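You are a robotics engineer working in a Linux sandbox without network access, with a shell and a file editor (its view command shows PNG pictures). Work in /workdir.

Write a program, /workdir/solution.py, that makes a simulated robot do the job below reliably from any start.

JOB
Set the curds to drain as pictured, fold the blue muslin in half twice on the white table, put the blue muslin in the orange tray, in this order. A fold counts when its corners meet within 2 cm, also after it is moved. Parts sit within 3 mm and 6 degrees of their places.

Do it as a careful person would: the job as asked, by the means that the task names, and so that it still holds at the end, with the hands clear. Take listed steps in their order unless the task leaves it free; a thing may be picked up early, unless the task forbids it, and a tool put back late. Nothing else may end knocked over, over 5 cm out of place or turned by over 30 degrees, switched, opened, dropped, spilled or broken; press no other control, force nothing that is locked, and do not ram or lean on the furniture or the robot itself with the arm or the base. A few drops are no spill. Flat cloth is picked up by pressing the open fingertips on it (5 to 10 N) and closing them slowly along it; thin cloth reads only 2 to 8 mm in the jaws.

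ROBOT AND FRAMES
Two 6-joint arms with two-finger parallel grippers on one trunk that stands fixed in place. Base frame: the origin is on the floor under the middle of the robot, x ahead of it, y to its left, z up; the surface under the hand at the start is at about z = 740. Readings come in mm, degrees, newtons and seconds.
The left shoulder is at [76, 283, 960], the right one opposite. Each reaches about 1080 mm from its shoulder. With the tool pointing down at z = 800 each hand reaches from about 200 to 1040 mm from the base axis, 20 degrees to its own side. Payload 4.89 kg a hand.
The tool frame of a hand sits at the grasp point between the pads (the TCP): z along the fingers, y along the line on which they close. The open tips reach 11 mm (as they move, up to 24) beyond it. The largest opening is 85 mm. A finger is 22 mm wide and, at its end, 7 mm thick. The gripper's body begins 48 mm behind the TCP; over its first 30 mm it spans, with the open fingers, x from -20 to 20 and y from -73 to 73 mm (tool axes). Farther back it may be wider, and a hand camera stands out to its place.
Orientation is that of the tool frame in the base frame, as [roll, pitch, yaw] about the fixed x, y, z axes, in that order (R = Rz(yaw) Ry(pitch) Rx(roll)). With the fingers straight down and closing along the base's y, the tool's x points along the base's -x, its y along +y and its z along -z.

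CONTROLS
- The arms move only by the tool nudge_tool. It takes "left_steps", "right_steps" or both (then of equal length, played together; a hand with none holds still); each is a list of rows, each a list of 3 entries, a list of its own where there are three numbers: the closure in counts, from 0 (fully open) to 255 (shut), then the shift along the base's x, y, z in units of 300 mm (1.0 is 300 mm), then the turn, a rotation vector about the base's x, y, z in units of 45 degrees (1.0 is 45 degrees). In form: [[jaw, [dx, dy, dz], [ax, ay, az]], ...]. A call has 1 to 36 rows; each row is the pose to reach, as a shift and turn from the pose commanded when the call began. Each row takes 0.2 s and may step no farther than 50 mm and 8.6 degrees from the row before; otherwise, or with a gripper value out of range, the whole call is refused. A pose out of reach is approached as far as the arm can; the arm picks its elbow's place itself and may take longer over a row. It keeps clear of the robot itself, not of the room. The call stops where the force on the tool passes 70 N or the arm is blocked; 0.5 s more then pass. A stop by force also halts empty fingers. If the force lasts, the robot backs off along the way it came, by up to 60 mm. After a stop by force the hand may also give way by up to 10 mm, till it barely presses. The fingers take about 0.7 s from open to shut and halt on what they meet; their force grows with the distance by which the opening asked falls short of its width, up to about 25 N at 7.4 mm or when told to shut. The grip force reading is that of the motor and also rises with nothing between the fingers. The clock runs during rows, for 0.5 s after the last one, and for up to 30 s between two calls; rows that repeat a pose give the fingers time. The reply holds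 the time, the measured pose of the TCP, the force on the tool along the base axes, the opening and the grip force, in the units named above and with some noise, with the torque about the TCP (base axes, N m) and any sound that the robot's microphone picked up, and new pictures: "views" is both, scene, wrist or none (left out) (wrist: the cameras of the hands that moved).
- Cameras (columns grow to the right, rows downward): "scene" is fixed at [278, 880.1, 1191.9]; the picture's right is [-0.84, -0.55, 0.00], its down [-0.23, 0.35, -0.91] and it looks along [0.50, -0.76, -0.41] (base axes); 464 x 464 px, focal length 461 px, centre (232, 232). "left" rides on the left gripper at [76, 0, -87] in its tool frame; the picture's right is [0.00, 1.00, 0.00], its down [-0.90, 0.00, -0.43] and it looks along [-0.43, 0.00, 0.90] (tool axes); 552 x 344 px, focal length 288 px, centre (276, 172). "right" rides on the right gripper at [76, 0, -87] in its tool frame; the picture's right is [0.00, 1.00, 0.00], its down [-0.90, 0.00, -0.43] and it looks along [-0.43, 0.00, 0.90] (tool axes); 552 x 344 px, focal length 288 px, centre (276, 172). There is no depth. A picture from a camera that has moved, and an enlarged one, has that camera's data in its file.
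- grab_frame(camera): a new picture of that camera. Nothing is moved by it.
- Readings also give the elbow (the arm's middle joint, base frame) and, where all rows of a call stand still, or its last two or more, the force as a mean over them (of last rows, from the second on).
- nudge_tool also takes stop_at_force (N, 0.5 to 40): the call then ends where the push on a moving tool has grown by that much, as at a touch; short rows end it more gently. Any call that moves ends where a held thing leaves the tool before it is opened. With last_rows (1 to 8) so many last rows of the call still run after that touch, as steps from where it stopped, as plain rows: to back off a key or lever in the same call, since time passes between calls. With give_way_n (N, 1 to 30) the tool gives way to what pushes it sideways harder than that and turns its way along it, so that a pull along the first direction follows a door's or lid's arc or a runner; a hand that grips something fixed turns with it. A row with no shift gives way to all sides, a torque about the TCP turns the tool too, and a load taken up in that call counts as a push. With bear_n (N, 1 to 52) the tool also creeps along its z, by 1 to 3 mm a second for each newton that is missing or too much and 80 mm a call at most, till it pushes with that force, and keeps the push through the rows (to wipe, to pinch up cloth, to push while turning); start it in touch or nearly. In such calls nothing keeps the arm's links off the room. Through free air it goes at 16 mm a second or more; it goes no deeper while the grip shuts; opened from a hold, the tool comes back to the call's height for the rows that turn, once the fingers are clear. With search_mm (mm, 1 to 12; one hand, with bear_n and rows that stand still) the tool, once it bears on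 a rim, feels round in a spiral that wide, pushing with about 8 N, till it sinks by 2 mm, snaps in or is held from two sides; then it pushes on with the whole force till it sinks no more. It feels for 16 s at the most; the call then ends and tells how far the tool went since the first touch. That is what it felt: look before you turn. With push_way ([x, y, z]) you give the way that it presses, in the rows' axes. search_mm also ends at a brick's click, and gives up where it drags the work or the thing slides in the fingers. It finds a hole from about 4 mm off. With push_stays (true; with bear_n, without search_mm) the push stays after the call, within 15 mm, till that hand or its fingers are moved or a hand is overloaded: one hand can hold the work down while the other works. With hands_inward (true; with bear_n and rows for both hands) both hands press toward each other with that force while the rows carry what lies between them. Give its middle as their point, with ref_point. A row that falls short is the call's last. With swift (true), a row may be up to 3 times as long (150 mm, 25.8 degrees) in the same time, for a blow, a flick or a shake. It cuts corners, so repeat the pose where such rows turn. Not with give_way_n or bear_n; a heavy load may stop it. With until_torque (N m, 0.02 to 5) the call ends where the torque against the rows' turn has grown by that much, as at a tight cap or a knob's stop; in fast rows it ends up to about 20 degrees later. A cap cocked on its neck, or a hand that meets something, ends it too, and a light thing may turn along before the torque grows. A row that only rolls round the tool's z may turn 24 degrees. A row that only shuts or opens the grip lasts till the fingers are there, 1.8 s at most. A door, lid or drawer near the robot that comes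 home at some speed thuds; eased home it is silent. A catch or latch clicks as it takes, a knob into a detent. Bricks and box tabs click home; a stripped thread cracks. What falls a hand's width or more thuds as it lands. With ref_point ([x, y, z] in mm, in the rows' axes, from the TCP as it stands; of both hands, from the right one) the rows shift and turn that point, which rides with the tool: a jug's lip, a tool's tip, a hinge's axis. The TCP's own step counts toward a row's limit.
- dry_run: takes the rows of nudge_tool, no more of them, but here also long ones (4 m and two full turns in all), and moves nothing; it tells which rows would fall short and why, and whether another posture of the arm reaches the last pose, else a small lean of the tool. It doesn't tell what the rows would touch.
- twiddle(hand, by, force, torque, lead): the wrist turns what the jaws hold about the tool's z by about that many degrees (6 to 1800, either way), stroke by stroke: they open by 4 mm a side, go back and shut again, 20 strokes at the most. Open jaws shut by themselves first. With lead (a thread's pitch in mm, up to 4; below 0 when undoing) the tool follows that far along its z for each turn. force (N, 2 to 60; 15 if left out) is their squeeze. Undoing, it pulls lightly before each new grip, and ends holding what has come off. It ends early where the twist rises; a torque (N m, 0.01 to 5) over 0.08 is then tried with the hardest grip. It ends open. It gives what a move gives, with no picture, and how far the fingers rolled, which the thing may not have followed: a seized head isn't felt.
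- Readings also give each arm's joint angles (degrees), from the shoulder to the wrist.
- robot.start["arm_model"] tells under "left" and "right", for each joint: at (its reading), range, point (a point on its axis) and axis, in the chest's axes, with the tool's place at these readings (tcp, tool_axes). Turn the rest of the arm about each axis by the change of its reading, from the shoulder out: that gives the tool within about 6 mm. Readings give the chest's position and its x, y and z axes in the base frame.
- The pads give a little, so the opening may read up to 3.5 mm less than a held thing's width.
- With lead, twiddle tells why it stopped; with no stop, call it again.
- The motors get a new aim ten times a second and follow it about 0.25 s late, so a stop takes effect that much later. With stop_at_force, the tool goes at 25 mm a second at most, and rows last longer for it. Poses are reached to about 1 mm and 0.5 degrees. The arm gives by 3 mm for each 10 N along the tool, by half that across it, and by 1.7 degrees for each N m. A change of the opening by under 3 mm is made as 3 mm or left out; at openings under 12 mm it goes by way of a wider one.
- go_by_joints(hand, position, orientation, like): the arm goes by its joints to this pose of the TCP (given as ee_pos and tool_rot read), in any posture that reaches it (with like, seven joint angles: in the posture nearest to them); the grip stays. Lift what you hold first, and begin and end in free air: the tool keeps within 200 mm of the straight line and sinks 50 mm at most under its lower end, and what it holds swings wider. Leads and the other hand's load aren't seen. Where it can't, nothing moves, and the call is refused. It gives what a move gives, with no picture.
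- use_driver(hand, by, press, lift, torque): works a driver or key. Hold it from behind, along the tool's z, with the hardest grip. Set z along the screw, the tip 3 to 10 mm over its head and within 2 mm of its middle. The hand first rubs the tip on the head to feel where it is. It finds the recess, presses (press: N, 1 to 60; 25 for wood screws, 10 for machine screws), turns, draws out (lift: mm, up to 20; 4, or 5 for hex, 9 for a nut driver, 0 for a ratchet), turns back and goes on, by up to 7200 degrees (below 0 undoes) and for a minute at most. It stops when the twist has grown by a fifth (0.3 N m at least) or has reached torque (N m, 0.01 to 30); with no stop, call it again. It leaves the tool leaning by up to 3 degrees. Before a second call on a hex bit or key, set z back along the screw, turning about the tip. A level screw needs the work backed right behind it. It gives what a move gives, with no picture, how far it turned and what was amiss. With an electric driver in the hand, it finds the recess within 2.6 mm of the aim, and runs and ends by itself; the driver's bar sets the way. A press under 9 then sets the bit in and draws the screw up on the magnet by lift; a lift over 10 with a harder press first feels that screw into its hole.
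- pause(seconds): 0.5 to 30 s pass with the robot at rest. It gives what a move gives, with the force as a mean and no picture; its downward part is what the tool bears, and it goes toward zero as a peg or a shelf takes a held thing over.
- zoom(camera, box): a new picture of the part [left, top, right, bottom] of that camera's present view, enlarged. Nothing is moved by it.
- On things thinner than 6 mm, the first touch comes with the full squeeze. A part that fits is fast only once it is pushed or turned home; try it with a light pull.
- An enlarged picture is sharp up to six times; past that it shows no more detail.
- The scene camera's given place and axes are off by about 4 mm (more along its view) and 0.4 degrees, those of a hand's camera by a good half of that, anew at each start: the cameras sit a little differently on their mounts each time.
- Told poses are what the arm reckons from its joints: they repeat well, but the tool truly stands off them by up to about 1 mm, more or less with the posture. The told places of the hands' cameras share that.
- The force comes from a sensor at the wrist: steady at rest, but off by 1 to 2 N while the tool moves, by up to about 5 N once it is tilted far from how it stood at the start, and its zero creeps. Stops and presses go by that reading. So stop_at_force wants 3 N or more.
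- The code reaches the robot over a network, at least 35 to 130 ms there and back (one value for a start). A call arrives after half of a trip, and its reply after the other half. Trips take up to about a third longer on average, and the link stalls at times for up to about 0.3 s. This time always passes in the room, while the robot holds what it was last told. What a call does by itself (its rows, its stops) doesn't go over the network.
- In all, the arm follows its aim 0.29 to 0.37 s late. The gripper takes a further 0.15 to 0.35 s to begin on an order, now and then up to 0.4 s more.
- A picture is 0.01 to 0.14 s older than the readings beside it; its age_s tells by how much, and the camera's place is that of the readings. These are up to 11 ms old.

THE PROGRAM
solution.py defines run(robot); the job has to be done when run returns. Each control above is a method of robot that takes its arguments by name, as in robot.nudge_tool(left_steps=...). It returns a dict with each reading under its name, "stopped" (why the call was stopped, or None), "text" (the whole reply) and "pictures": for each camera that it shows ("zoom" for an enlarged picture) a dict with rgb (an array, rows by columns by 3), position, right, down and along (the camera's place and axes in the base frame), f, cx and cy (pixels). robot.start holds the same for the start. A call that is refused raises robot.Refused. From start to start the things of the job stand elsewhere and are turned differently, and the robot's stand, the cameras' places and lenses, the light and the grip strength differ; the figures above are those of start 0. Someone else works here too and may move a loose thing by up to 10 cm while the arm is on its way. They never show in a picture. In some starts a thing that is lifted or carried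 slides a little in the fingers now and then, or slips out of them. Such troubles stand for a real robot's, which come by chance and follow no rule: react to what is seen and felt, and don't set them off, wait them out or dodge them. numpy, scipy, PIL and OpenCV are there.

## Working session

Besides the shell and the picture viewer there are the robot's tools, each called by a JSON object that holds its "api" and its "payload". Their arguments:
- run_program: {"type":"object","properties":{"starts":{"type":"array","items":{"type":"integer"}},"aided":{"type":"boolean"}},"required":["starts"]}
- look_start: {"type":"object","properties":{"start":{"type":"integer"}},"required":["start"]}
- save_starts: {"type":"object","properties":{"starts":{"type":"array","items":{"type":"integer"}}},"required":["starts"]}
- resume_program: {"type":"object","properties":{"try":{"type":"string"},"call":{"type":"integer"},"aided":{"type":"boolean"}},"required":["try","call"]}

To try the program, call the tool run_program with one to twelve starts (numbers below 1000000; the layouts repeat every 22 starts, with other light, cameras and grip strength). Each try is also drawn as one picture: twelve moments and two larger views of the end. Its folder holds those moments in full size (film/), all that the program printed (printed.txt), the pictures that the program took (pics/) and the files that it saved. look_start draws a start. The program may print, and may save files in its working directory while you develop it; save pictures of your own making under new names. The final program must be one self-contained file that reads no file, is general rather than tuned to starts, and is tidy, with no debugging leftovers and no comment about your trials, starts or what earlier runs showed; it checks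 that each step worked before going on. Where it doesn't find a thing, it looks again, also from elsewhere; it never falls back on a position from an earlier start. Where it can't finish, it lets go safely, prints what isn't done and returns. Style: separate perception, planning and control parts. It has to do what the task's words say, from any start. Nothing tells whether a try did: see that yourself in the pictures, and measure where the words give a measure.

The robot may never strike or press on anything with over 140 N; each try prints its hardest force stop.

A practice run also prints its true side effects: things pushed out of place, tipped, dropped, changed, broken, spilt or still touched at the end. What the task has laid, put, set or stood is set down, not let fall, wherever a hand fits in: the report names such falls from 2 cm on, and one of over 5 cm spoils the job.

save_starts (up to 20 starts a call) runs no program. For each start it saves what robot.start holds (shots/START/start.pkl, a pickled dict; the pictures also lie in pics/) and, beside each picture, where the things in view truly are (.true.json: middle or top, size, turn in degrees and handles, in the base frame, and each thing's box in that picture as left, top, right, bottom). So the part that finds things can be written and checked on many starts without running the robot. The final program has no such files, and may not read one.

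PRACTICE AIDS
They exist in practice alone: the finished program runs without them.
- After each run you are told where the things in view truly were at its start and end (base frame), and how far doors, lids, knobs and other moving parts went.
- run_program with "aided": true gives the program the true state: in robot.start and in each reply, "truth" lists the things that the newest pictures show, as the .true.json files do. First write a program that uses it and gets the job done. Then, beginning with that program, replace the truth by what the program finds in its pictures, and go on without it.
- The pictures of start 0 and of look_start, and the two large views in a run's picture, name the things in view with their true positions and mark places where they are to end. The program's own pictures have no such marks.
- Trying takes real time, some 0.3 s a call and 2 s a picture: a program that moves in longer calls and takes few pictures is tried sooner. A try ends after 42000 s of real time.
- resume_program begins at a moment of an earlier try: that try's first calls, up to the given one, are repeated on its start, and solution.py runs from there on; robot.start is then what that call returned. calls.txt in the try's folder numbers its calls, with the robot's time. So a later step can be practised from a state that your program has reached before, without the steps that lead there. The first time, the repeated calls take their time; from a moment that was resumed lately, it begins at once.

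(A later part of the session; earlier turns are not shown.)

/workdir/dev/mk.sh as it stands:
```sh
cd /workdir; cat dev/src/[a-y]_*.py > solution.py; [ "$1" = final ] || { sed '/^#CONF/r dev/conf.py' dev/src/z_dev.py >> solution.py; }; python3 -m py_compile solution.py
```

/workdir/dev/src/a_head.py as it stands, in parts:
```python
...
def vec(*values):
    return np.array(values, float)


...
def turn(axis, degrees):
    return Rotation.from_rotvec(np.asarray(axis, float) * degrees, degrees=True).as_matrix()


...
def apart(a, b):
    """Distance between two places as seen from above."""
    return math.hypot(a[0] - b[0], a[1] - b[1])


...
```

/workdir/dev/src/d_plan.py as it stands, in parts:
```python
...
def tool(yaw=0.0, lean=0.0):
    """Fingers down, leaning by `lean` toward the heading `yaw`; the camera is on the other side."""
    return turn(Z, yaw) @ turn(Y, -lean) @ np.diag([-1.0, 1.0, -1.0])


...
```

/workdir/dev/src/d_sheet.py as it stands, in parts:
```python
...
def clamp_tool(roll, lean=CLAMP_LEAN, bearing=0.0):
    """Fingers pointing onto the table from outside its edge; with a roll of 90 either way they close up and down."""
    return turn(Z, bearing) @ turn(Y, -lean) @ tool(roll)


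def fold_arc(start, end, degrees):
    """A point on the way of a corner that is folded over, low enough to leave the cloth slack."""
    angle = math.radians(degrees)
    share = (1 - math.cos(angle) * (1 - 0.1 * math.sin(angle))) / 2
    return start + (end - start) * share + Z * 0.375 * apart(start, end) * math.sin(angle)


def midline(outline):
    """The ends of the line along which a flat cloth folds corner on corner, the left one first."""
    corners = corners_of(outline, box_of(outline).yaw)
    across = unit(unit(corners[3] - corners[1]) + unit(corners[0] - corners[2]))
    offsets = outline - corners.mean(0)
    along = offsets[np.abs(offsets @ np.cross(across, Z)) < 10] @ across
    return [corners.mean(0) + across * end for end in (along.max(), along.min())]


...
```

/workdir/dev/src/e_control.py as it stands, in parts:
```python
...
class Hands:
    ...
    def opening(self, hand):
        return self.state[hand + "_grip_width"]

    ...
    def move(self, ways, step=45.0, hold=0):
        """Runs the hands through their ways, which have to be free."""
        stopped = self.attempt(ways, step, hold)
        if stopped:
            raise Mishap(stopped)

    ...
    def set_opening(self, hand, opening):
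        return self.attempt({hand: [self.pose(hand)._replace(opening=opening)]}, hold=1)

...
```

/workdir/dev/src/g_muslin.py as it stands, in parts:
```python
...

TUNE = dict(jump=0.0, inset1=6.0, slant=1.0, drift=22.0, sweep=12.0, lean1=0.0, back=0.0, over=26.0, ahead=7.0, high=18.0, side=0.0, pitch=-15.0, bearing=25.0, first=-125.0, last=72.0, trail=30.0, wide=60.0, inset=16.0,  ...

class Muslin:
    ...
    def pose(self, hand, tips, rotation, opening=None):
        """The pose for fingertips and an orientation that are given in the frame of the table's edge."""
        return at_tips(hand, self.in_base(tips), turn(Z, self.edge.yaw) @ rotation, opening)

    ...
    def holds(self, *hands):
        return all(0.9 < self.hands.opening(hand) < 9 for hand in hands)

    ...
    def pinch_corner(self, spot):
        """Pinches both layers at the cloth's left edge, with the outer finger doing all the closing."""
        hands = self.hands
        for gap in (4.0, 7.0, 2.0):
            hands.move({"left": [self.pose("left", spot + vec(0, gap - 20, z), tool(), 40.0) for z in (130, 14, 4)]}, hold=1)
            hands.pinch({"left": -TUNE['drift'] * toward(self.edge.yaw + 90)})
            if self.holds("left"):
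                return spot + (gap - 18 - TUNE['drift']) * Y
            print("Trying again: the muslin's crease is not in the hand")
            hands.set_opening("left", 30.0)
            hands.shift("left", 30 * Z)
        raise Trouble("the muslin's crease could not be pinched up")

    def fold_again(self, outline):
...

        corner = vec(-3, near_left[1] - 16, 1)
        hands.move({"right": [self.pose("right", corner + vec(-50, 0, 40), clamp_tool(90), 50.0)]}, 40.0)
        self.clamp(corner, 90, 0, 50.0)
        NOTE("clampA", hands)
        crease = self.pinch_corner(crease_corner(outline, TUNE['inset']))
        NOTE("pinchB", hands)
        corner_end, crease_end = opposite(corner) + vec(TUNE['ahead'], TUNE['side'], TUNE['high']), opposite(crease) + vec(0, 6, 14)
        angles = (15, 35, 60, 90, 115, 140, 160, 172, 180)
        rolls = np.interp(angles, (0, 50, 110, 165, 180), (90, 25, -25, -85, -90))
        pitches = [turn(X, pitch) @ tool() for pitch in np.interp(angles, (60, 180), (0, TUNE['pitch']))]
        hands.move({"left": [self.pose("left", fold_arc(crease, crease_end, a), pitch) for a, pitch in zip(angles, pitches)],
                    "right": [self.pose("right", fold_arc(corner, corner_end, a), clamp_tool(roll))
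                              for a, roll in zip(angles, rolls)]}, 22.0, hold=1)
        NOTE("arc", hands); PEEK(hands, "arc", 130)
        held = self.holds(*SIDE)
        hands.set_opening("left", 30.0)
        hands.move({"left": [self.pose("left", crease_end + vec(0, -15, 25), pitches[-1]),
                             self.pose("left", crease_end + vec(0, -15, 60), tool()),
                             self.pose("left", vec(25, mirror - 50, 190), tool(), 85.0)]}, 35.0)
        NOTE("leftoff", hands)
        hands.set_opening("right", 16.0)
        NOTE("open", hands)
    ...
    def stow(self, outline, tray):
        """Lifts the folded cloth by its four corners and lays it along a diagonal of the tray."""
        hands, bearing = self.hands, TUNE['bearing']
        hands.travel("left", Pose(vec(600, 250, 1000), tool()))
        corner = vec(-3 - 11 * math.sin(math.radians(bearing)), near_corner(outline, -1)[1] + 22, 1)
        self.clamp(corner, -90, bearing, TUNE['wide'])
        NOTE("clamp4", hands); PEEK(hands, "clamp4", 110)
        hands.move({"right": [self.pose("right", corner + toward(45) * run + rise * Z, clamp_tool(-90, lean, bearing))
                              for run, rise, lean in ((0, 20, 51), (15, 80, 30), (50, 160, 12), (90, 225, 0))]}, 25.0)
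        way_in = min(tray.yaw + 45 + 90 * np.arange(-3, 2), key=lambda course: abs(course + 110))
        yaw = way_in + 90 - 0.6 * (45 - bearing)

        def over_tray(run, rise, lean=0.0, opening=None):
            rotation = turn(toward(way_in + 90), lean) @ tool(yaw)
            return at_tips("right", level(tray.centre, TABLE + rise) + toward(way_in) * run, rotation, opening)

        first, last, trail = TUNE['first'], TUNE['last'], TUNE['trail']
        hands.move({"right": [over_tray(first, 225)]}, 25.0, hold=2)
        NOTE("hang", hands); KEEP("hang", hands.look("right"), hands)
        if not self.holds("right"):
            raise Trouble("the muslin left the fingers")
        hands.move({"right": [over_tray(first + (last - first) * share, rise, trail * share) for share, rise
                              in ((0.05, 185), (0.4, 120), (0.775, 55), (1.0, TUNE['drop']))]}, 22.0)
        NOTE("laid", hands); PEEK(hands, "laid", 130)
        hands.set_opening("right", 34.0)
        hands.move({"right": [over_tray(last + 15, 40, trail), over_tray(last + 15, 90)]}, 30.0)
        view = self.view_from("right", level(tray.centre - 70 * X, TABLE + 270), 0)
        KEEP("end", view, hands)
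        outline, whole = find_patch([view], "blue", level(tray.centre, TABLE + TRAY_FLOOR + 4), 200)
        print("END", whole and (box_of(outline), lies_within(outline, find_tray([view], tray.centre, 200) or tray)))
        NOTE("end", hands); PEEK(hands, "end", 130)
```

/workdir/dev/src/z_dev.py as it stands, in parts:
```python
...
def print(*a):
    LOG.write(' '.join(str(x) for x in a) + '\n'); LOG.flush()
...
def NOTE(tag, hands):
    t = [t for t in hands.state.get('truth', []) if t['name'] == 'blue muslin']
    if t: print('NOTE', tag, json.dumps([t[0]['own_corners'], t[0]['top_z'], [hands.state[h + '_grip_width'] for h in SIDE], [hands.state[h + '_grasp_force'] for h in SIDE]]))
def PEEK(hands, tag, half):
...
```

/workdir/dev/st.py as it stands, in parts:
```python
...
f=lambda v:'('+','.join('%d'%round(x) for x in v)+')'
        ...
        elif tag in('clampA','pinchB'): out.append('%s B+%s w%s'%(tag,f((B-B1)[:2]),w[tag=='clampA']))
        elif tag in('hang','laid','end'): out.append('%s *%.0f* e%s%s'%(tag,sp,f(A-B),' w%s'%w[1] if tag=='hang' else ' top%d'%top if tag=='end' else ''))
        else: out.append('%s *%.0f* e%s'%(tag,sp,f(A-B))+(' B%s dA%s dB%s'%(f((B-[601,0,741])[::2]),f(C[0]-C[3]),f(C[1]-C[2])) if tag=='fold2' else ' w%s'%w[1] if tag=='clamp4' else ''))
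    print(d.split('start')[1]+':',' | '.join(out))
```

View /workdir/dev/g.png

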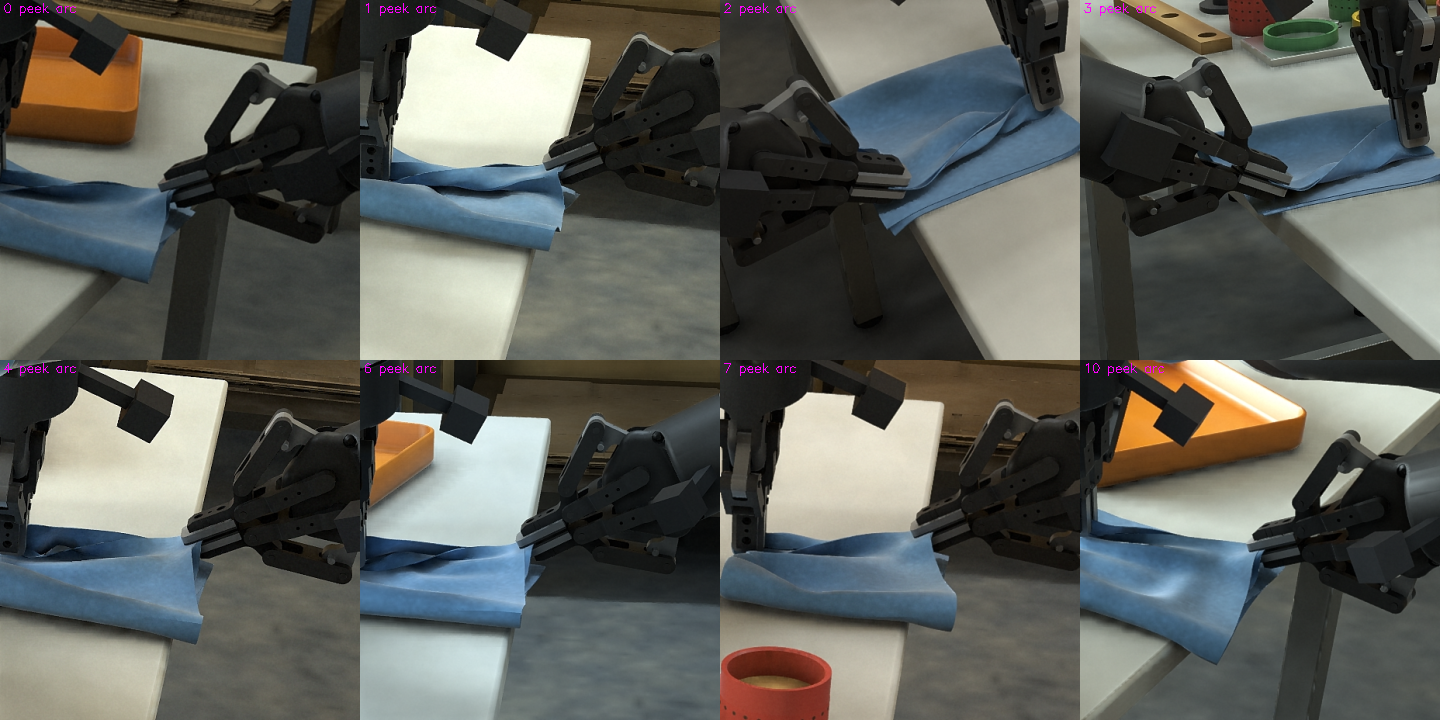

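```bash
cd /workdir && python3 - <<'E'
p='/workdir/dev/src/d_sheet.py'; s=open(p).read()
old=s[s.index("def fold_arc("):s.index("def midline")]
s=s.replace(old,'''ARCS = dict(a=((.03, .1), (.11, .215), (.27, .325), (.5, .375), (.69, .34), (.86, .24), (.955, .13), (.99, .05), (1, 0)),
            b=((.05, .07), (.15, .18), (.3, .31), (.5, .4), (.69, .35), (.86, .24), (.955, .13), (.99, .05), (1, 0)),
            c=((.05, .07), (.15, .18), (.3, .31), (.5, .4), (.69, .31), (.84, .17), (.94, .08), (.98, .03), (1, 0)),
            d=((.06, .06), (.17, .15), (.32, .25), (.5, .31), (.69, .28), (.86, .2), (.955, .11), (.99, .05), (1, 0)))


def fold_arc(start, end):
    """The way of a corner that is folded over, low enough to leave the cloth slack."""
    return [start + (end - start) * share + Z * rise * apart(start, end) for share, rise in ARCS[TUNE['arc']]]


''')
open(p,'w').write(s)
p='/workdir/dev/src/g_muslin.py'; s=open(p).read()
old=s[s.index("        angles = (15,"):s.index('        NOTE("arc"')]
s=s.replace(old,'''        rolls = (70, 45, 17, -8, -30, -58, -80, -87, -90)
        pitches = [turn(X, TUNE['pitch'] * share) @ tool() for share in (0, 0, 0, 0.25, 0.45, 0.65, 0.85, 0.95, 1)]
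        ways = {"left": [self.pose("left", tips, pitch) for tips, pitch in zip(fold_arc(crease, crease_end), pitches)],
                "right": [self.pose("right", tips, clamp_tool(roll)) for tips, roll in zip(fold_arc(corner, corner_end), rolls)]}
        for k in (0, 3, 6):
            hands.move({hand: way[k:k + 3] for hand, way in ways.items()}, 22.0, hold=k // 6)
            NOTE("mid", hands)
''')
s=s.replace("0.9 < self.hands.opening(hand) < 9","0.9 < self.hands.opening(hand) < 12")
s=s.replace("vec(0, gap - 20, z), tool(), 40.0)","vec(0, gap - 20, z), turn(X, -TUNE['tilt']) @ tool(), 40.0)")
s=s.replace("lean1=0.0, back=0.0, over=26.0, ahead=7.0, high=18.0,","lean1=30.0, back=0.0, arc='a', tilt=0.0, gape=26.0, over=23.0, ahead=3.0, high=16.0,")
s=s.replace("first=-125.0, last=72.0, trail=30.0, wide=60.0, inset=16.0, drop=16.0","first=-130.0, last=60.0, trail=50.0, wide=60.0, inset=16.0, drop=28.0")
s=s.replace("key=lambda course: abs(course + 110))","key=lambda course: abs(course + 130))")
s=s.replace('''        hands.set_opening("right", 34.0)
        hands.move({"right": [over_tray(last + 15, 40, trail), over_tray(last + 15, 90)]}, 30.0)
''','''        hands.set_opening("right", TUNE['gape'])
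        NOTE("gape", hands)
        hands.move({"right": [over_tray(last + 12, TUNE['drop'] + 12, trail), over_tray(last + 40, TUNE['drop'] + 32, trail), over_tray(last + 30, 120)]}, 30.0)
''')
s=s.replace('''NOTE("arc", hands); PEEK(hands, "arc", 130)''','''NOTE("arc", hands)''').replace('''NOTE("clamp4", hands); PEEK(hands, "clamp4", 110)''','''NOTE("clamp4", hands)''')
s=s.replace("""((0.05, 185), (0.4, 120), (0.775, 55), (1.0, TUNE['drop']))""","""((0.05, 185), (0.4, 120), (0.775, 60), (1.0, TUNE['drop']))""")
open(p,'w').write(s)
p='/workdir/dev/st.py'; s=open(p).read()
s=s.replace("""        elif tag in('hang','laid','end')""","""        elif tag=='mid': out.append('B+%s'%f((B-B1)[:2]))
        elif tag in('hang','laid','gape','end')""")
s=s.replace("    print(d.split","    L=[l for l in open(d+'/log.txt') if 'T cloth tray' in l or 'T orange tray' in l]\n    if len(L)>1: out.append('TRAYMOVED')\n    print(d.split")
open(p,'w').write(s)
E
cat > dev/conf.py <<'E'
MODE = "cloth"
VARIANTS = {0: dict(arc='a', inset=10, trail=45, drop=24), 1: dict(arc='b', inset=10, trail=60, drop=36), 2: dict(arc='c', inset=10), 3: dict(arc='d', inset=10, gape=16),
            4: dict(arc='a', tilt=2.5, trail=60, drop=36), 5: dict(arc='b', tilt=2.5), 6: dict(arc='c', tilt=2.5, gape=16), 7: dict(arc='d', tilt=2.5, trail=45, drop=24),
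            8: dict(arc='a', inset=10, tilt=2.5), 9: dict(arc='b', inset=10, tilt=2.5, gape=16, trail=60, drop=32), 10: dict(arc='c', inset=10, tilt=2.5, trail=45, drop=24), 11: dict(arc='d', inset=10, tilt=2.5, trail=60, drop=36)}
E
python3 - <<'E'
import numpy as np
from scipy.spatial.transform import Rotation as R
T=R.from_rotvec([-2.5,0,0],degrees=True).as_matrix()@np.diag([-1,1,-1.])
print('outer (+y) finger offset',T@np.array([0,20,0]))
E
sh dev/mk.sh
```

```text
outer (+y) finger offset [ 0.         19.98096443 -0.87238775]
```

{"api": "run_program", "payload": {"starts": [0,1,2,3,4,5,6,7,8,9,10,11], "aided": true}}

```text
start 0: the program ran to its end; ended at 122 s after 68 calls; force stops 0; side effects: none; picture: runs/022_start0/film.png
truly, at the start (base frame, mm): green curd mould middle [851.0, 190.0, 770.0], turned -96.0 degrees; stemmed follower middle [787.0, 323.0, 770.0], turned -85.0 degrees; ring weight middle [772.0, 421.0, 750.0], turned -90.0 degrees; yellow curd mould middle [937.0, 199.0, 770.0], turned -91.0 degrees; stemmed follower middle [772.0, 215.0, 770.0], turned -78.0 degrees; ring weight middle [865.0, 404.0, 750.0], turned -60.0 degrees; red curd mould middle [652.0, 107.0, 770.0], turned -90.0 degrees; stemmed follower middle [888.0, 331.0, 770.0], turned -89.0 degrees; ring weight middle [954.0, 401.0, 750.0], turned -82.0 degrees; pressing bar middle [679.0, 297.0, 746.0], turned -73.0 degrees; blue muslin middle [836.0, -121.0, 740.0], its own corners [[681.0, 38.0, 741.0], [678.0, -265.0, 741.0], [982.0, -273.0, 741.0], [984.0, 29.0, 742.0]], 100% lying open; white table top [950.0, -70.0, 740.0], turned -90.0 degrees; cloth tray top [800.0, -436.0, 744.0], turned -72.0 degrees; orange tray middle [800.0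, -436.0, 755.0], turned -72.0 degrees
truly, at the end (base frame, mm): green curd mould middle [851.0, 190.0, 770.0], turned -96.0 degrees; stemmed follower middle [787.0, 323.0, 770.0], turned -85.0 degrees; ring weight middle [772.0, 421.0, 750.0], turned -90.0 degrees; yellow curd mould middle [937.0, 199.0, 770.0], turned -91.0 degrees; stemmed follower middle [772.0, 215.0, 770.0], turned -78.0 degrees; ring weight middle [865.0, 404.0, 750.0], turned -60.0 degrees; red curd mould middle [652.0, 107.0, 770.0], turned -90.0 degrees; stemmed follower middle [888.0, 331.0, 770.0], turned -89.0 degrees; ring weight middle [954.0, 401.0, 750.0], turned -82.0 degrees; pressing bar middle [679.0, 297.0, 746.0], turned -73.0 degrees; blue muslin middle [790.0, -416.0, 748.0], its own corners [[771.0, -514.0, 747.0], [771.0, -517.0, 746.0], [771.0, -518.0, 745.0], [770.0, -504.0, 750.0]], 28% lying open; white table top [950.0, -70.0, 740.0], turned -90.0 degrees; cloth tray top [800.0, -436.0, 744.0], turned -72.0 degrees; orange tray middle [800.0, -436.0, 755.0], turned -72.0 degrees

start 1: the program ran to its end; ended at 137 s after 68 calls; force stops 0; side effects: none; picture: runs/022_start1/film.png
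truly, at the start (base frame, mm): green curd mould middle [849.0, 198.0, 770.0], turned -85.0 degrees; stemmed follower middle [720.0, 286.0, 770.0], turned -89.0 degrees; ring weight middle [759.0, 383.0, 750.0], turned -80.0 degrees; yellow curd mould middle [942.0, 202.0, 770.0], turned -111.0 degrees; stemmed follower middle [790.0, 273.0, 770.0], turned -89.0 degrees; ring weight middle [845.0, 362.0, 750.0], turned -90.0 degrees; red curd mould middle [758.0, 185.0, 770.0], turned -64.0 degrees; stemmed follower middle [916.0, 291.0, 770.0], turned -80.0 degrees; ring weight middle [954.0, 367.0, 750.0], turned -109.0 degrees; pressing bar middle [657.0, 266.0, 746.0], turned -92.0 degrees; blue muslin middle [836.0, -121.0, 740.0], its own corners [[681.0, 38.0, 741.0], [678.0, -265.0, 741.0], [982.0, -273.0, 741.0], [984.0, 29.0, 742.0]], 100% lying open; white table top [950.0, -70.0, 740.0], turned -90.0 degrees; cloth tray top [919.0, -432.0, 744.0], turned -94.0 degrees
truly, at the end (base frame, mm): green curd mould middle [849.0, 198.0, 770.0], turned -85.0 degrees; stemmed follower middle [720.0, 286.0, 770.0], turned -89.0 degrees; ring weight middle [759.0, 383.0, 750.0], turned -80.0 degrees; yellow curd mould middle [942.0, 202.0, 770.0], turned -111.0 degrees; stemmed follower middle [790.0, 273.0, 770.0], turned -89.0 degrees; ring weight middle [845.0, 362.0, 750.0], turned -90.0 degrees; red curd mould middle [758.0, 185.0, 770.0], turned -64.0 degrees; stemmed follower middle [916.0, 291.0, 770.0], turned -80.0 degrees; ring weight middle [954.0, 367.0, 750.0], turned -109.0 degrees; pressing bar middle [657.0, 266.0, 746.0], turned -92.0 degrees; blue muslin middle [899.0, -422.0, 747.0], its own corners [[845.0, -495.0, 757.0], [840.0,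 -501.0, 745.0], [827.0, -500.0, 745.0], [844.0, -485.0, 754.0]], 29% lying open; white table top [950.0, -70.0, 740.0], turned -90.0 degrees; cloth tray top [906.0, -442.0, 744.0], turned -94.0 degrees; orange tray middle [906.0, -442.0, 755.0], turned -94.0 degrees

start 2: the program ran to its end; ended at 128 s after 68 calls; force stops 0; side effects: none; picture: runs/022_start2/film.png
truly, at the start (base frame, mm): green curd mould middle [851.0, 185.0, 770.0], turned -101.0 degrees; stemmed follower middle [767.0, 240.0, 770.0], turned -111.0 degrees; ring weight middle [766.0, 361.0, 750.0], turned -80.0 degrees; yellow curd mould middle [939.0, 213.0, 770.0], turned -82.0 degrees; stemmed follower middle [842.0, 299.0, 770.0], turned -86.0 degrees; ring weight middle [844.0, 393.0, 750.0], turned -66.0 degrees; red curd mould middle [676.0, 99.0, 770.0], turned -75.0 degrees; stemmed follower middle [952.0, 295.0, 770.0], turned -97.0 degrees; ring weight middle [936.0, 370.0, 750.0], turned -78.0 degrees; pressing bar middle [689.0, 309.0, 746.0], turned -84.0 degrees; blue muslin middle [836.0, -121.0, 740.0], its own corners [[681.0, 38.0, 741.0], [678.0, -265.0, 741.0], [982.0, -273.0, 741.0], [984.0, 29.0, 742.0]], 100% lying open; white table top [950.0, -70.0, 740.0], turned -90.0 degrees; cloth tray top [947.0, -468.0, 744.0], turned -124.0 degrees
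truly, at the end (base frame, mm): green curd mould middle [851.0, 185.0, 770.0], turned -101.0 degrees; stemmed follower middle [767.0, 240.0, 770.0], turned -111.0 degrees; ring weight middle [766.0, 361.0, 750.0], turned -80.0 degrees; yellow curd mould middle [939.0, 213.0, 770.0], turned -82.0 degrees; stemmed follower middle [842.0, 299.0, 770.0], turned -86.0 degrees; ring weight middle [844.0, 393.0, 750.0], turned -66.0 degrees; red curd mould middle [676.0, 99.0, 770.0], turned -75.0 degrees; stemmed follower middle [952.0, 295.0, 770.0], turned -97.0 degrees; ring weight middle [936.0, 370.0, 750.0], turned -78.0 degrees; pressing bar middle [689.0, 309.0, 746.0], turned -84.0 degrees; blue muslin middle [944.0, -449.0, 748.0], its own corners [[856.0, -485.0, 747.0], [848.0, -489.0, 746.0], [846.0, -492.0, 745.0], [864.0, -483.0, 749.0]], 29% lying open; white table top [950.0, -70.0, 740.0], turned -90.0 degrees; cloth tray top [942.0, -469.0, 744.0], turned -124.0 degrees; orange tray middle [942.0, -469.0, 755.0], turned -124.0 degrees

start 3: the program ran to its end; ended at 141 s after 68 calls; force stops 0; side effects: none; picture: runs/022_start3/film.png
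truly, at the start (base frame, mm): green curd mould middle [847.0, 181.0, 770.0], turned -78.0 degrees; stemmed follower middle [749.0, 284.0, 770.0], turned -84.0 degrees; ring weight middle [766.0, 387.0, 750.0], turned -63.0 degrees; yellow curd mould middle [938.0, 202.0, 770.0], turned -104.0 degrees; stemmed follower middle [874.0, 311.0, 770.0], turned -86.0 degrees; ring weight middle [855.0, 408.0, 750.0], turned -119.0 degrees; red curd mould middle [752.0, 192.0, 770.0], turned -90.0 degrees; stemmed follower middle [1021.0, 283.0, 770.0], turned -80.0 degrees; ring weight middle [956.0, 383.0, 750.0], turned -77.0 degrees; pressing bar middle [682.0, 245.0, 746.0], turned -85.0 degrees; blue muslin middle [836.0, -121.0, 740.0], its own corners [[681.0, 38.0, 741.0], [678.0, -265.0, 741.0], [982.0, -273.0, 741.0], [984.0, 29.0, 742.0]], 100% lying open; white table top [950.0, -70.0, 740.0], turned -90.0 degrees; cloth tray top [867.0, -447.0, 744.0], turned -114.0 degrees; old wedge middle [717.0, 764.0, 752.0], turned 10.0 degrees; mustard portion middle [600.0, 765.0, 752.0], turned -90.0 degrees
truly, at the end (base frame, mm): green curd mould middle [847.0, 181.0, 770.0], turned -78.0 degrees; stemmed follower middle [749.0, 284.0, 770.0], turned -84.0 degrees; ring weight middle [766.0, 387.0, 750.0], turned -63.0 degrees; yellow curd mould middle [938.0, 202.0, 770.0], turned -104.0 degrees; stemmed follower middle [874.0, 311.0, 770.0], turned -86.0 degrees; ring weight middle [855.0, 408.0, 750.0], turned -119.0 degrees; red curd mould middle [752.0, 192.0, 770.0], turned -90.0 degrees; stemmed follower middle [1021.0, 283.0, 770.0], turned -80.0 degrees; ring weight middle [956.0, 383.0, 750.0], turned -77.0 degrees; pressing bar middle [682.0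, 245.0, 746.0], turned -85.0 degrees; blue muslin middle [866.0, -427.0, 749.0], its own corners [[787.0, -464.0, 747.0], [770.0, -480.0, 748.0], [771.0, -481.0, 745.0], [795.0, -467.0, 749.0]], 29% lying open; white table top [950.0, -70.0, 740.0], turned -90.0 degrees; cloth tray top [867.0, -447.0, 744.0], turned -114.0 degrees; orange tray middle [867.0, -447.0, 755.0], turned -114.0 degrees

start 4: the program ran to its end; ended at 139 s after 68 calls; force stops 0; side effects: none; picture: runs/022_start4/film.png
truly, at the start (base frame, mm): green curd mould middle [850.0, 182.0, 770.0], turned -93.0 degrees; stemmed follower middle [752.0, 331.0, 770.0], turned -62.0 degrees; ring weight middle [841.0, 433.0, 750.0], turned -109.0 degrees; yellow curd mould middle [941.0, 187.0, 770.0], turned -105.0 degrees; stemmed follower middle [855.0, 262.0, 770.0], turned -91.0 degrees; ring weight middle [864.0, 361.0, 750.0], turned -74.0 degrees; red curd mould middle [765.0, 194.0, 770.0], turned -88.0 degrees; stemmed follower middle [945.0, 280.0, 770.0], turned -70.0 degrees; ring weight middle [970.0, 400.0, 750.0], turned -108.0 degrees; pressing bar middle [661.0, 228.0, 746.0], turned -76.0 degrees; blue muslin middle [836.0, -121.0, 740.0], its own corners [[681.0, 38.0, 741.0], [678.0, -265.0, 741.0], [982.0, -273.0, 741.0], [984.0, 30.0, 742.0]], 100% lying open; white table top [950.0, -70.0, 740.0], turned -90.0 degrees; cloth tray top [872.0, -462.0, 744.0], turned -65.0 degrees
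truly, at the end (base frame, mm): green curd mould middle [850.0, 182.0, 770.0], turned -93.0 degrees; stemmed follower middle [752.0, 331.0, 770.0], turned -62.0 degrees; ring weight middle [841.0, 433.0, 750.0], turned -109.0 degrees; yellow curd mould middle [941.0, 187.0, 770.0], turned -105.0 degrees; stemmed follower middle [855.0, 262.0, 770.0], turned -91.0 degrees; ring weight middle [864.0, 361.0, 750.0], turned -74.0 degrees; red curd mould middle [765.0, 194.0, 770.0], turned -88.0 degrees; stemmed follower middle [945.0, 280.0, 770.0], turned -70.0 degrees; ring weight middle [970.0, 400.0, 750.0], turned -108.0 degrees; pressing bar middle [661.0, 228.0, 746.0], turned -76.0 degrees; blue muslin middle [854.0, -459.0, 748.0], its own corners [[850.0, -560.0, 746.0], [848.0, -558.0, 746.0], [847.0, -561.0, 745.0], [854.0, -553.0, 750.0]], 27% lying open; white table top [950.0, -70.0, 740.0], turned -90.0 degrees; cloth tray top [865.0, -475.0, 744.0], turned -66.0 degrees; orange tray middle [865.0, -475.0, 755.0], turned -66.0 degrees

start 5: the program ran to its end; ended at 125 s after 68 calls; force stops 0; side effects: none; picture: runs/022_start5/film.png
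truly, at the start (base frame, mm): green curd mould middle [851.0, 174.0, 770.0], turned -85.0 degrees; stemmed follower middle [766.0, 305.0, 770.0], turned -88.0 degrees; ring weight middle [817.0, 431.0, 750.0], turned -87.0 degrees; yellow curd mould middle [956.0, 181.0, 770.0], turned -68.0 degrees; stemmed follower middle [853.0, 277.0, 770.0], turned -88.0 degrees; ring weight middle [877.0, 357.0, 750.0], turned -95.0 degrees; red curd mould middle [756.0, 189.0, 770.0], turned -116.0 degrees; stemmed follower middle [937.0, 280.0, 770.0], turned -80.0 degrees; ring weight middle [957.0, 356.0, 750.0], turned -86.0 degrees; pressing bar middle [651.0, 303.0, 746.0], turned -95.0 degrees; blue muslin middle [836.0, -121.0, 740.0], its own corners [[681.0, 38.0, 741.0], [678.0, -265.0, 741.0], [982.0, -273.0, 741.0], [984.0, 29.0, 742.0]], 100% lying open; white table top [950.0, -70.0, 740.0], turned -90.0 degrees; cloth tray top [883.0, -441.0, 744.0], turned -122.0 degrees; orange tray middle [883.0, -441.0, 755.0], turned -122.0 degrees
truly, at the end (base frame, mm): green curd mould middle [851.0, 174.0, 770.0], turned -85.0 degrees; stemmed follower middle [766.0, 305.0, 770.0], turned -88.0 degrees; ring weight middle [817.0, 431.0, 750.0], turned -87.0 degrees; yellow curd mould middle [956.0, 181.0, 770.0], turned -68.0 degrees; stemmed follower middle [853.0, 277.0, 770.0], turned -88.0 degrees; ring weight middle [877.0, 357.0, 750.0], turned -95.0 degrees; red curd mould middle [756.0, 189.0, 770.0], turned -116.0 degrees; stemmed follower middle [937.0, 280.0, 770.0], turned -80.0 degrees; ring weight middle [957.0, 356.0, 750.0], turned -86.0 degrees; pressing bar middle [651.0, 303.0, 746.0], turned -95.0 degrees; blue muslin middle [892.0,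 -422.0, 749.0], its own corners [[806.0, -449.0, 750.0], [801.0, -471.0, 746.0], [799.0, -474.0, 745.0], [814.0, -457.0, 749.0]], 28% lying open; white table top [950.0, -70.0, 740.0], turned -90.0 degrees; cloth tray top [883.0, -441.0, 744.0], turned -122.0 degrees; orange tray middle [883.0, -441.0, 755.0], turned -122.0 degrees

start 6: the program ran to its end; ended at 131 s after 68 calls; force stops 0; side effects: none; picture: runs/022_start6/film.png
truly, at the start (base frame, mm): green curd mould middle [840.0, 195.0, 770.0], turned -87.0 degrees; stemmed follower middle [778.0, 302.0, 770.0], turned -106.0 degrees; ring weight middle [783.0, 402.0, 750.0], turned -92.0 degrees; yellow curd mould middle [949.0, 184.0, 770.0], turned -100.0 degrees; stemmed follower middle [878.0, 339.0, 770.0], turned -91.0 degrees; ring weight middle [867.0, 416.0, 750.0], turned -71.0 degrees; red curd mould middle [761.0, 195.0, 770.0], turned -80.0 degrees; stemmed follower middle [938.0, 259.0, 770.0], turned -90.0 degrees; ring weight middle [962.0, 377.0, 750.0], turned -114.0 degrees; pressing bar middle [661.0, 225.0, 746.0], turned -87.0 degrees; blue muslin middle [836.0, -121.0, 740.0], its own corners [[681.0, 38.0, 741.0], [678.0, -265.0, 741.0], [982.0, -273.0, 741.0], [984.0, 29.0, 742.0]], 100% lying open; white table top [950.0, -70.0, 740.0], turned -90.0 degrees; cloth tray top [820.0, -440.0, 744.0], turned -105.0 degrees; mustard portion middle [600.0, 765.0, 752.0], turned -90.0 degrees
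truly, at the end (base frame, mm): green curd mould middle [840.0, 195.0, 770.0], turned -87.0 degrees; stemmed follower middle [778.0, 302.0, 770.0], turned -106.0 degrees; ring weight middle [783.0, 402.0, 750.0], turned -92.0 degrees; yellow curd mould middle [949.0, 184.0, 770.0], turned -100.0 degrees; stemmed follower middle [878.0, 339.0, 770.0], turned -91.0 degrees; ring weight middle [867.0, 416.0, 750.0], turned -71.0 degrees; red curd mould middle [761.0, 195.0, 770.0], turned -80.0 degrees; stemmed follower middle [938.0, 259.0, 770.0], turned -90.0 degrees; ring weight middle [962.0, 377.0, 750.0], turned -114.0 degrees; pressing bar middle [661.0, 225.0, 746.0], turned -87.0 degrees; blue muslin middle [819.0, -418.0, 749.0], its own corners [[748.0, -482.0, 747.0], [744.0, -489.0, 746.0], [742.0, -493.0, 745.0], [753.0, -477.0, 749.0]], 28% lying open; white table top [950.0, -70.0, 740.0], turned -90.0 degrees; cloth tray top [820.0, -440.0, 744.0], turned -105.0 degrees; orange tray middle [820.0, -440.0, 755.0], turned -105.0 degrees

start 7: the program ran to its end; ended at 128 s after 68 calls; force stops 0; side effects: none; picture: runs/022_start7/film.png
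truly, at the start (base frame, mm): green curd mould middle [847.0, 216.0, 770.0], turned -88.0 degrees; stemmed follower middle [755.0, 280.0, 770.0], turned -100.0 degrees; ring weight middle [864.0, 441.0, 750.0], turned -77.0 degrees; yellow curd mould middle [936.0, 212.0, 770.0], turned -105.0 degrees; stemmed follower middle [857.0, 341.0, 770.0], turned -81.0 degrees; ring weight middle [756.0, 361.0, 750.0], turned -81.0 degrees; red curd mould middle [660.0, 95.0, 770.0], turned -75.0 degrees; stemmed follower middle [1011.0, 325.0, 770.0], turned -99.0 degrees; ring weight middle [921.0, 378.0, 750.0], turned -90.0 degrees; pressing bar middle [686.0, 258.0, 746.0], turned -93.0 degrees; blue muslin middle [836.0, -121.0, 740.0], its own corners [[681.0, 38.0, 741.0], [678.0, -265.0, 741.0], [982.0, -273.0, 741.0], [984.0, 29.0, 742.0]], 100% lying open; white table top [950.0, -70.0, 740.0], turned -90.0 degrees; cloth tray top [937.0, -432.0, 744.0], turned -76.0 degrees
truly, at the end (base frame, mm): green curd mould middle [847.0, 216.0, 770.0], turned -88.0 degrees; stemmed follower middle [755.0, 280.0, 770.0], turned -100.0 degrees; ring weight middle [864.0, 441.0, 750.0], turned -77.0 degrees; yellow curd mould middle [936.0, 212.0, 770.0], turned -105.0 degrees; stemmed follower middle [857.0, 341.0, 770.0], turned -81.0 degrees; ring weight middle [756.0, 361.0, 750.0], turned -81.0 degrees; red curd mould middle [660.0, 95.0, 770.0], turned -75.0 degrees; stemmed follower middle [1011.0, 325.0, 770.0], turned -99.0 degrees; ring weight middle [921.0, 378.0, 750.0], turned -90.0 degrees; pressing bar middle [686.0, 258.0, 746.0], turned -93.0 degrees; blue muslin middle [923.0, -412.0, 748.0], its own corners [[892.0, -503.0, 747.0], [888.0,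 -511.0, 745.0], [891.0, -515.0, 745.0], [891.0, -494.0, 750.0]], 28% lying open; white table top [950.0, -70.0, 740.0], turned -90.0 degrees; cloth tray top [937.0, -432.0, 744.0], turned -76.0 degrees; orange tray middle [937.0, -432.0, 755.0], turned -76.0 degrees

start 8: the program ran to its end; ended at 127 s after 70 calls; force stops 0; side effects: none; picture: runs/022_start8/film.png
truly, at the start (base frame, mm): green curd mould middle [840.0, 215.0, 770.0], turned -90.0 degrees; stemmed follower middle [771.0, 309.0, 770.0], turned -79.0 degrees; ring weight middle [791.0, 405.0, 750.0], turned -107.0 degrees; yellow curd mould middle [938.0, 185.0, 770.0], turned -110.0 degrees; stemmed follower middle [854.0, 304.0, 770.0], turned -89.0 degrees; ring weight middle [855.0, 388.0, 750.0], turned -91.0 degrees; red curd mould middle [752.0, 208.0, 770.0], turned -106.0 degrees; stemmed follower middle [962.0, 296.0, 770.0], turned -91.0 degrees; ring weight middle [929.0, 385.0, 750.0], turned -115.0 degrees; pressing bar middle [666.0, 274.0, 746.0], turned -93.0 degrees; blue muslin middle [836.0, -121.0, 740.0], its own corners [[681.0, 38.0, 741.0], [678.0, -265.0, 741.0], [982.0, -273.0, 741.0], [984.0, 29.0, 742.0]], 100% lying open; white table top [950.0, -70.0, 740.0], turned -90.0 degrees; cloth tray top [786.0, -426.0, 744.0], turned -103.0 degrees; old wedge middle [717.0, 764.0, 752.0], turned 10.0 degrees
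truly, at the end (base frame, mm): green curd mould middle [840.0, 215.0, 770.0], turned -90.0 degrees; stemmed follower middle [771.0, 309.0, 770.0], turned -79.0 degrees; ring weight middle [791.0, 405.0, 750.0], turned -107.0 degrees; yellow curd mould middle [938.0, 185.0, 770.0], turned -110.0 degrees; stemmed follower middle [854.0, 304.0, 770.0], turned -89.0 degrees; ring weight middle [855.0, 388.0, 750.0], turned -91.0 degrees; red curd mould middle [752.0, 208.0, 770.0], turned -106.0 degrees; stemmed follower middle [962.0, 296.0, 770.0], turned -91.0 degrees; ring weight middle [929.0, 385.0, 750.0], turned -115.0 degrees; pressing bar middle [666.0, 274.0, 746.0], turned -93.0 degrees; blue muslin middle [785.0, -408.0, 749.0], its own corners [[717.0, -467.0, 746.0], [721.0, -484.0, 746.0], [719.0, -486.0, 745.0], [728.0, -479.0, 747.0]], 26% lying open; white table top [950.0, -70.0, 740.0], turned -90.0 degrees; cloth tray top [786.0, -426.0, 744.0], turned -103.0 degrees; orange tray middle [786.0, -426.0, 755.0], turned -103.0 degrees

start 9: the program ran to its end; ended at 132 s after 68 calls; force stops 0; side effects: none; picture: runs/022_start9/film.png
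truly, at the start (base frame, mm): green curd mould middle [847.0, 211.0, 770.0], turned -101.0 degrees; stemmed follower middle [758.0, 229.0, 770.0], turned -94.0 degrees; ring weight middle [883.0, 439.0, 750.0], turned -85.0 degrees; yellow curd mould middle [959.0, 184.0, 770.0], turned -78.0 degrees; stemmed follower middle [819.0, 326.0, 770.0], turned -100.0 degrees; ring weight middle [807.0, 405.0, 750.0], turned -82.0 degrees; red curd mould middle [663.0, 91.0, 770.0], turned -89.0 degrees; stemmed follower middle [960.0, 285.0, 770.0], turned -85.0 degrees; ring weight middle [920.0, 363.0, 750.0], turned -70.0 degrees; pressing bar middle [657.0, 274.0, 746.0], turned -100.0 degrees; blue muslin middle [836.0, -121.0, 740.0], its own corners [[681.0, 38.0, 741.0], [678.0, -265.0, 741.0], [982.0, -273.0, 741.0], [984.0, 29.0, 742.0]], 100% lying open; white table top [950.0, -70.0, 740.0], turned -90.0 degrees; cloth tray top [873.0, -448.0, 744.0], turned -76.0 degrees; mustard portion middle [600.0, 765.0, 752.0], turned -90.0 degrees
truly, at the end (base frame, mm): green curd mould middle [847.0, 211.0, 770.0], turned -101.0 degrees; stemmed follower middle [758.0, 229.0, 770.0], turned -94.0 degrees; ring weight middle [883.0, 439.0, 750.0], turned -85.0 degrees; yellow curd mould middle [959.0, 184.0, 770.0], turned -78.0 degrees; stemmed follower middle [819.0, 326.0, 770.0], turned -100.0 degrees; ring weight middle [807.0, 405.0, 750.0], turned -82.0 degrees; red curd mould middle [663.0, 91.0, 770.0], turned -89.0 degrees; stemmed follower middle [960.0, 285.0, 770.0], turned -85.0 degrees; ring weight middle [920.0, 363.0, 750.0], turned -70.0 degrees; pressing bar middle [657.0, 274.0, 746.0], turned -100.0 degrees; blue muslin middle [848.0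, -443.0, 749.0], its own corners [[825.0, -536.0, 747.0], [826.0, -542.0, 746.0], [825.0, -546.0, 745.0], [825.0, -530.0, 749.0]], 28% lying open; white table top [950.0, -70.0, 740.0], turned -90.0 degrees; cloth tray top [861.0, -466.0, 744.0], turned -76.0 degrees; orange tray middle [861.0, -466.0, 755.0], turned -76.0 degrees

start 10: the program ran to its end; ended at 122 s after 68 calls; force stops 0; side effects: none; picture: runs/022_start10/film.png
truly, at the start (base frame, mm): green curd mould middle [854.0, 186.0, 770.0], turned -90.0 degrees; stemmed follower middle [781.0, 291.0, 770.0], turned -109.0 degrees; ring weight middle [848.0, 442.0, 750.0], turned -80.0 degrees; yellow curd mould middle [950.0, 187.0, 770.0], turned -105.0 degrees; stemmed follower middle [861.0, 289.0, 770.0], turned -99.0 degrees; ring weight middle [783.0, 366.0, 750.0], turned -81.0 degrees; red curd mould middle [755.0, 205.0, 770.0], turned -89.0 degrees; stemmed follower middle [955.0, 281.0, 770.0], turned -83.0 degrees; ring weight middle [957.0, 375.0, 750.0], turned -82.0 degrees; pressing bar middle [634.0, 242.0, 746.0], turned -91.0 degrees; blue muslin middle [836.0, -121.0, 740.0], its own corners [[681.0, 38.0, 741.0], [678.0, -265.0, 741.0], [982.0, -273.0, 741.0], [984.0, 29.0, 742.0]], 100% lying open; white table top [950.0, -70.0, 740.0], turned -90.0 degrees; cloth tray top [800.0, -442.0, 744.0], turned -120.0 degrees
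truly, at the end (base frame, mm): green curd mould middle [854.0, 186.0, 770.0], turned -90.0 degrees; stemmed follower middle [781.0, 291.0, 770.0], turned -109.0 degrees; ring weight middle [848.0, 442.0, 750.0], turned -80.0 degrees; yellow curd mould middle [950.0, 187.0, 770.0], turned -105.0 degrees; stemmed follower middle [861.0, 289.0, 770.0], turned -99.0 degrees; ring weight middle [783.0, 366.0, 750.0], turned -81.0 degrees; red curd mould middle [755.0, 205.0, 770.0], turned -89.0 degrees; stemmed follower middle [955.0, 281.0, 770.0], turned -83.0 degrees; ring weight middle [957.0, 375.0, 750.0], turned -82.0 degrees; pressing bar middle [634.0, 242.0, 746.0], turned -91.0 degrees; blue muslin middle [799.0, -421.0, 749.0], its own corners [[716.0, -466.0, 747.0], [710.0, -475.0, 746.0], [707.0, -477.0, 745.0], [723.0, -466.0, 749.0]], 28% lying open; white table top [950.0, -70.0, 740.0], turned -90.0 degrees; cloth tray top [799.0, -442.0, 744.0], turned -120.0 degrees; orange tray middle [799.0, -442.0, 755.0], turned -120.0 degrees

start 11: the program ran to its end; ended at 96 s after 52 calls; force stops 0; side effects: wj muslin is still touched; picture: runs/022_start11/film.png
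truly, at the start (base frame, mm): green curd mould middle [847.0, 177.0, 770.0], turned -102.0 degrees; stemmed follower middle [771.0, 298.0, 770.0], turned -83.0 degrees; ring weight middle [823.0, 436.0, 750.0], turned -67.0 degrees; yellow curd mould middle [931.0, 188.0, 770.0], turned -95.0 degrees; stemmed follower middle [854.0, 266.0, 770.0], turned -86.0 degrees; ring weight middle [760.0, 368.0, 750.0], turned -81.0 degrees; red curd mould middle [752.0, 218.0, 770.0], turned -98.0 degrees; stemmed follower middle [957.0, 306.0, 770.0], turned -71.0 degrees; ring weight middle [950.0, 411.0, 750.0], turned -82.0 degrees; pressing bar middle [665.0, 287.0, 746.0], turned -103.0 degrees; blue muslin middle [836.0, -121.0, 740.0], its own corners [[681.0, 38.0, 741.0], [678.0, -265.0, 741.0], [982.0, -273.0, 741.0], [984.0, 29.0, 742.0]], 100% lying open; white table top [950.0, -70.0, 740.0], turned -90.0 degrees; cloth tray top [846.0, -437.0, 744.0], turned -125.0 degrees
truly, at the end (base frame, mm): green curd mould middle [847.0, 177.0, 770.0], turned -102.0 degrees; stemmed follower middle [771.0, 298.0, 770.0], turned -83.0 degrees; yellow curd mould middle [931.0, 188.0, 770.0], turned -95.0 degrees; stemmed follower middle [854.0, 266.0, 770.0], turned -86.0 degrees; red curd mould middle [752.0, 218.0, 770.0], turned -98.0 degrees; stemmed follower middle [957.0, 306.0, 770.0], turned -71.0 degrees; ring weight middle [950.0, 411.0, 750.0], turned -82.0 degrees; pressing bar middle [665.0, 287.0, 746.0], turned -103.0 degrees; blue muslin middle [656.0, -210.0, 747.0], its own corners [[585.0, -266.0, 761.0], [580.0, -264.0, 739.0], [580.0, -269.0, 737.0], [591.0, -267.0, 758.0]], 24% lying open; white table top [950.0, -70.0, 740.0], turned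 -90.0 degrees; cloth tray top [846.0, -437.0, 744.0], turned -125.0 degrees; orange tray middle [846.0, -437.0, 755.0], turned -125.0 degrees
```

```bash
cd /workdir; python3 dev/st.py 022 fold1,pinchB,mid,arc,fold2,clamp4,hang,laid,gape,end
```

```text
0: {arc=a, inset=10, trail=45, drop=24} | fold1 A(-11,36,0) B(-18,-266,-4) dA(-4,6,2) dB(0,5,5) | pinchB B+(2,1) w7.9 | B+(3,-8) | B+(3,-10) | B+(2,-10) | arc *30* e(5,12,23) | fold2 *18* e(0,8,7) B(-15,-6) dA(-1,-7,-7) dB(-2,4,3) | clamp4 *11* e(0,6,0) w2.9 | hang *13* e(-4,5,-4) w3.3 | laid *11* e(-4,6,0) | gape *12* e(-2,8,0) | end *15* e(0,8,3) top773
1: {arc=b, inset=10, trail=60, drop=36} | fold1 A(-14,35,0) B(-20,-268,-4) dA(-4,6,1) dB(-1,5,5) | pinchB B+(3,0) w8.7 | B+(0,-11) | B+(1,-12) | B+(-2,-11) | arc *51* e(10,12,46) | fold2 *34* e(8,8,26) B(-22,-26) dA(-1,-7,-6) dB(-4,4,3) | clamp4 *39* e(-11,3,20) w3.2 | hang *39* e(-3,14,16) w2.9 | laid *37* e(-6,0,21) | gape *54* e(13,10,25) | end *24* e(11,10,10) top764 | TRAYMOVED
2: {arc=c, inset=10} | fold1 A(-13,34,0) B(-17,-268,-4) dA(-4,7,1) dB(-2,6,5) | pinchB B+(2,2) w5.2 | B+(2,-6) | B+(2,-9) | B+(0,-9) | arc *31* e(10,11,24) | fold2 *19* e(5,11,6) B(-18,-4) dA(-4,-4,-2) dB(-2,4,5) | clamp4 *14* e(4,10,-3) w4.0 | hang *14* e(4,6,-8) w2.8 | laid *13* e(6,7,-4) | gape *17* e(10,7,-4) | end *21* e(13,6,2) top767 | TRAYMOVED
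3: {arc=d, inset=10, gape=16} | fold1 A(-12,32,0) B(-17,-270,-4) dA(-4,7,1) dB(-2,6,4) | pinchB B+(2,0) w7.1 | B+(-6,-22) | B+(-8,-20) | B+(-11,-18) | arc *44* e(20,18,30) | fold2 *32* e(14,13,19) B(-29,-13) dA(-5,3,-6) dB(-2,5,4) | clamp4 *19* e(3,8,-3) w3.2 | hang *18* e(2,5,-8) w2.8 | laid *20* e(5,6,-3) | gape *19* e(12,5,-6) | end *28* e(20,15,2) top769
4: {arc=a, tilt=2.5, trail=60, drop=36} | fold1 A(-12,36,0) B(-18,-266,-4) dA(-5,5,1) dB(0,4,5) | pinchB B+(4,3) w2.3 | B+(4,-3) | B+(3,-3) | B+(2,-2) | arc *28* e(6,2,24) | fold2 *11* e(1,0,6) B(-16,-6) dA(-5,-2,-8) dB(1,4,1) | clamp4 *5* e(0,0,2) w3.6 | hang *4* e(0,1,0) w2.9 | laid *4* e(0,0,2) | gape *6* e(5,2,2) | end *12* e(4,3,2) top771 | TRAYMOVED
5: {arc=b, tilt=2.5} | fold1 A(-12,35,0) B(-18,-267,-4) dA(-5,6,1) dB(-1,4,5) | pinchB B+(4,4) w2.0 | B+(0,-11) | B+(0,-12) | B+(2,-15) | arc *36* e(4,20,24) | fold2 *27* e(-2,18,14) B(-17,-4) dA(-9,4,-1) dB(-2,3,5) | clamp4 *26* e(-4,20,-4) w3.2 | hang *27* e(1,20,-7) w2.9 | laid *25* e(4,20,-2) | gape *22* e(6,16,-2) | end *26* e(10,20,4) top768
6: {arc=c, tilt=2.5, gape=16} | fold1 A(-12,34,0) B(-18,-269,-4) dA(-5,6,1) dB(-2,6,5) | pinchB B+(4,4) w2.1 | B+(4,-10) | B+(4,-10) | B+(0,-10) | arc *31* e(8,13,24) | fold2 *17* e(3,11,5) B(-20,-4) dA(-1,-5,-3) dB(-1,3,3) | clamp4 *14* e(2,10,-2) w3.2 | hang *15* e(-2,8,-8) w2.9 | laid *14* e(2,10,-2) | gape *16* e(4,10,-4) | end *20* e(8,12,2) top774
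7: {arc=d, tilt=2.5, trail=45, drop=24} | fold1 A(-12,32,0) B(-16,-270,-4) dA(-3,6,1) dB(-1,7,4) | pinchB B+(4,2) w4.4 | B+(0,-16) | B+(0,-16) | B+(0,-14) | arc *34* e(7,16,25) | fold2 *21* e(4,11,8) B(-18,-6) dA(-1,-5,-8) dB(-2,5,3) | clamp4 *16* e(2,9,-4) w3.1 | hang *17* e(-2,6,-9) w2.7 | laid *16* e(-2,10,-4) | gape *20* e(0,12,-4) | end *22* e(2,14,4) top771
8: {arc=a, inset=10, tilt=2.5} | fold1 A(-14,33,0) B(-19,-270,-4) dA(-5,6,1) dB(0,5,5) | pinchB B+(4,1) w6.7 | B+(4,-6) | B+(3,-6) | B+(3,-8) | arc *31* e(8,10,24) | fold2 *17* e(0,7,12) B(-16,-4) dA(-6,5,-3) dB(-1,3,5) | clamp4 *16* e(-2,8,0) w4.1 | hang *16* e(-2,8,-2) w3.2 | laid *16* e(-2,9,1) | gape *14* e(1,8,0) | end *19* e(2,12,1) top767
9: {arc=b, inset=10, tilt=2.5, gape=16, trail=60, drop=32} | fold1 A(-12,34,0) B(-18,-268,-4) dA(-4,6,1) dB(-1,5,5) | pinchB B+(2,2) w3.3 | B+(2,-7) | B+(2,-10) | B+(1,-8) | arc *31* e(6,13,24) | fold2 *17* e(1,10,6) B(-16,-6) dA(-2,-4,-5) dB(0,4,2) | clamp4 *13* e(1,10,-2) w3.3 | hang *15* e(-5,6,-6) w3.0 | laid *14* e(-4,9,-1) | gape *12* e(-2,8,-2) | end *16* e(0,11,2) top785 | TRAYMOVED
10: {arc=c, inset=10, tilt=2.5, trail=45, drop=24} | fold1 A(-10,34,0) B(-16,-268,-4) dA(-5,6,2) dB(-1,5,4) | pinchB B+(1,3) w2.4 | B+(0,-10) | B+(0,-12) | B+(0,-11) | arc *31* e(8,13,24) | fold2 *18* e(4,11,7) B(-17,-5) dA(-4,-1,-4) dB(-2,3,4) | clamp4 *14* e(3,11,-3) w3.6 | hang *14* e(0,8,-9) w2.7 | laid *13* e(4,10,-4) | gape *17* e(8,10,-4) | end *20* e(11,10,2) top771 | TRAYMOVED
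11: {arc=d, inset=10, tilt=2.5, trail=60, drop=36} | fold1 A(-12,34,0) B(-18,-268,-4) dA(-5,7,1) dB(-1,6,5) | pinchB B+(3,2) w1.9 | B+(3,-2) | B+(2,0) | B+(-2,2) | arc *24* e(10,1,20) | <<run_path>.Mishap: the left hand fell short>
```

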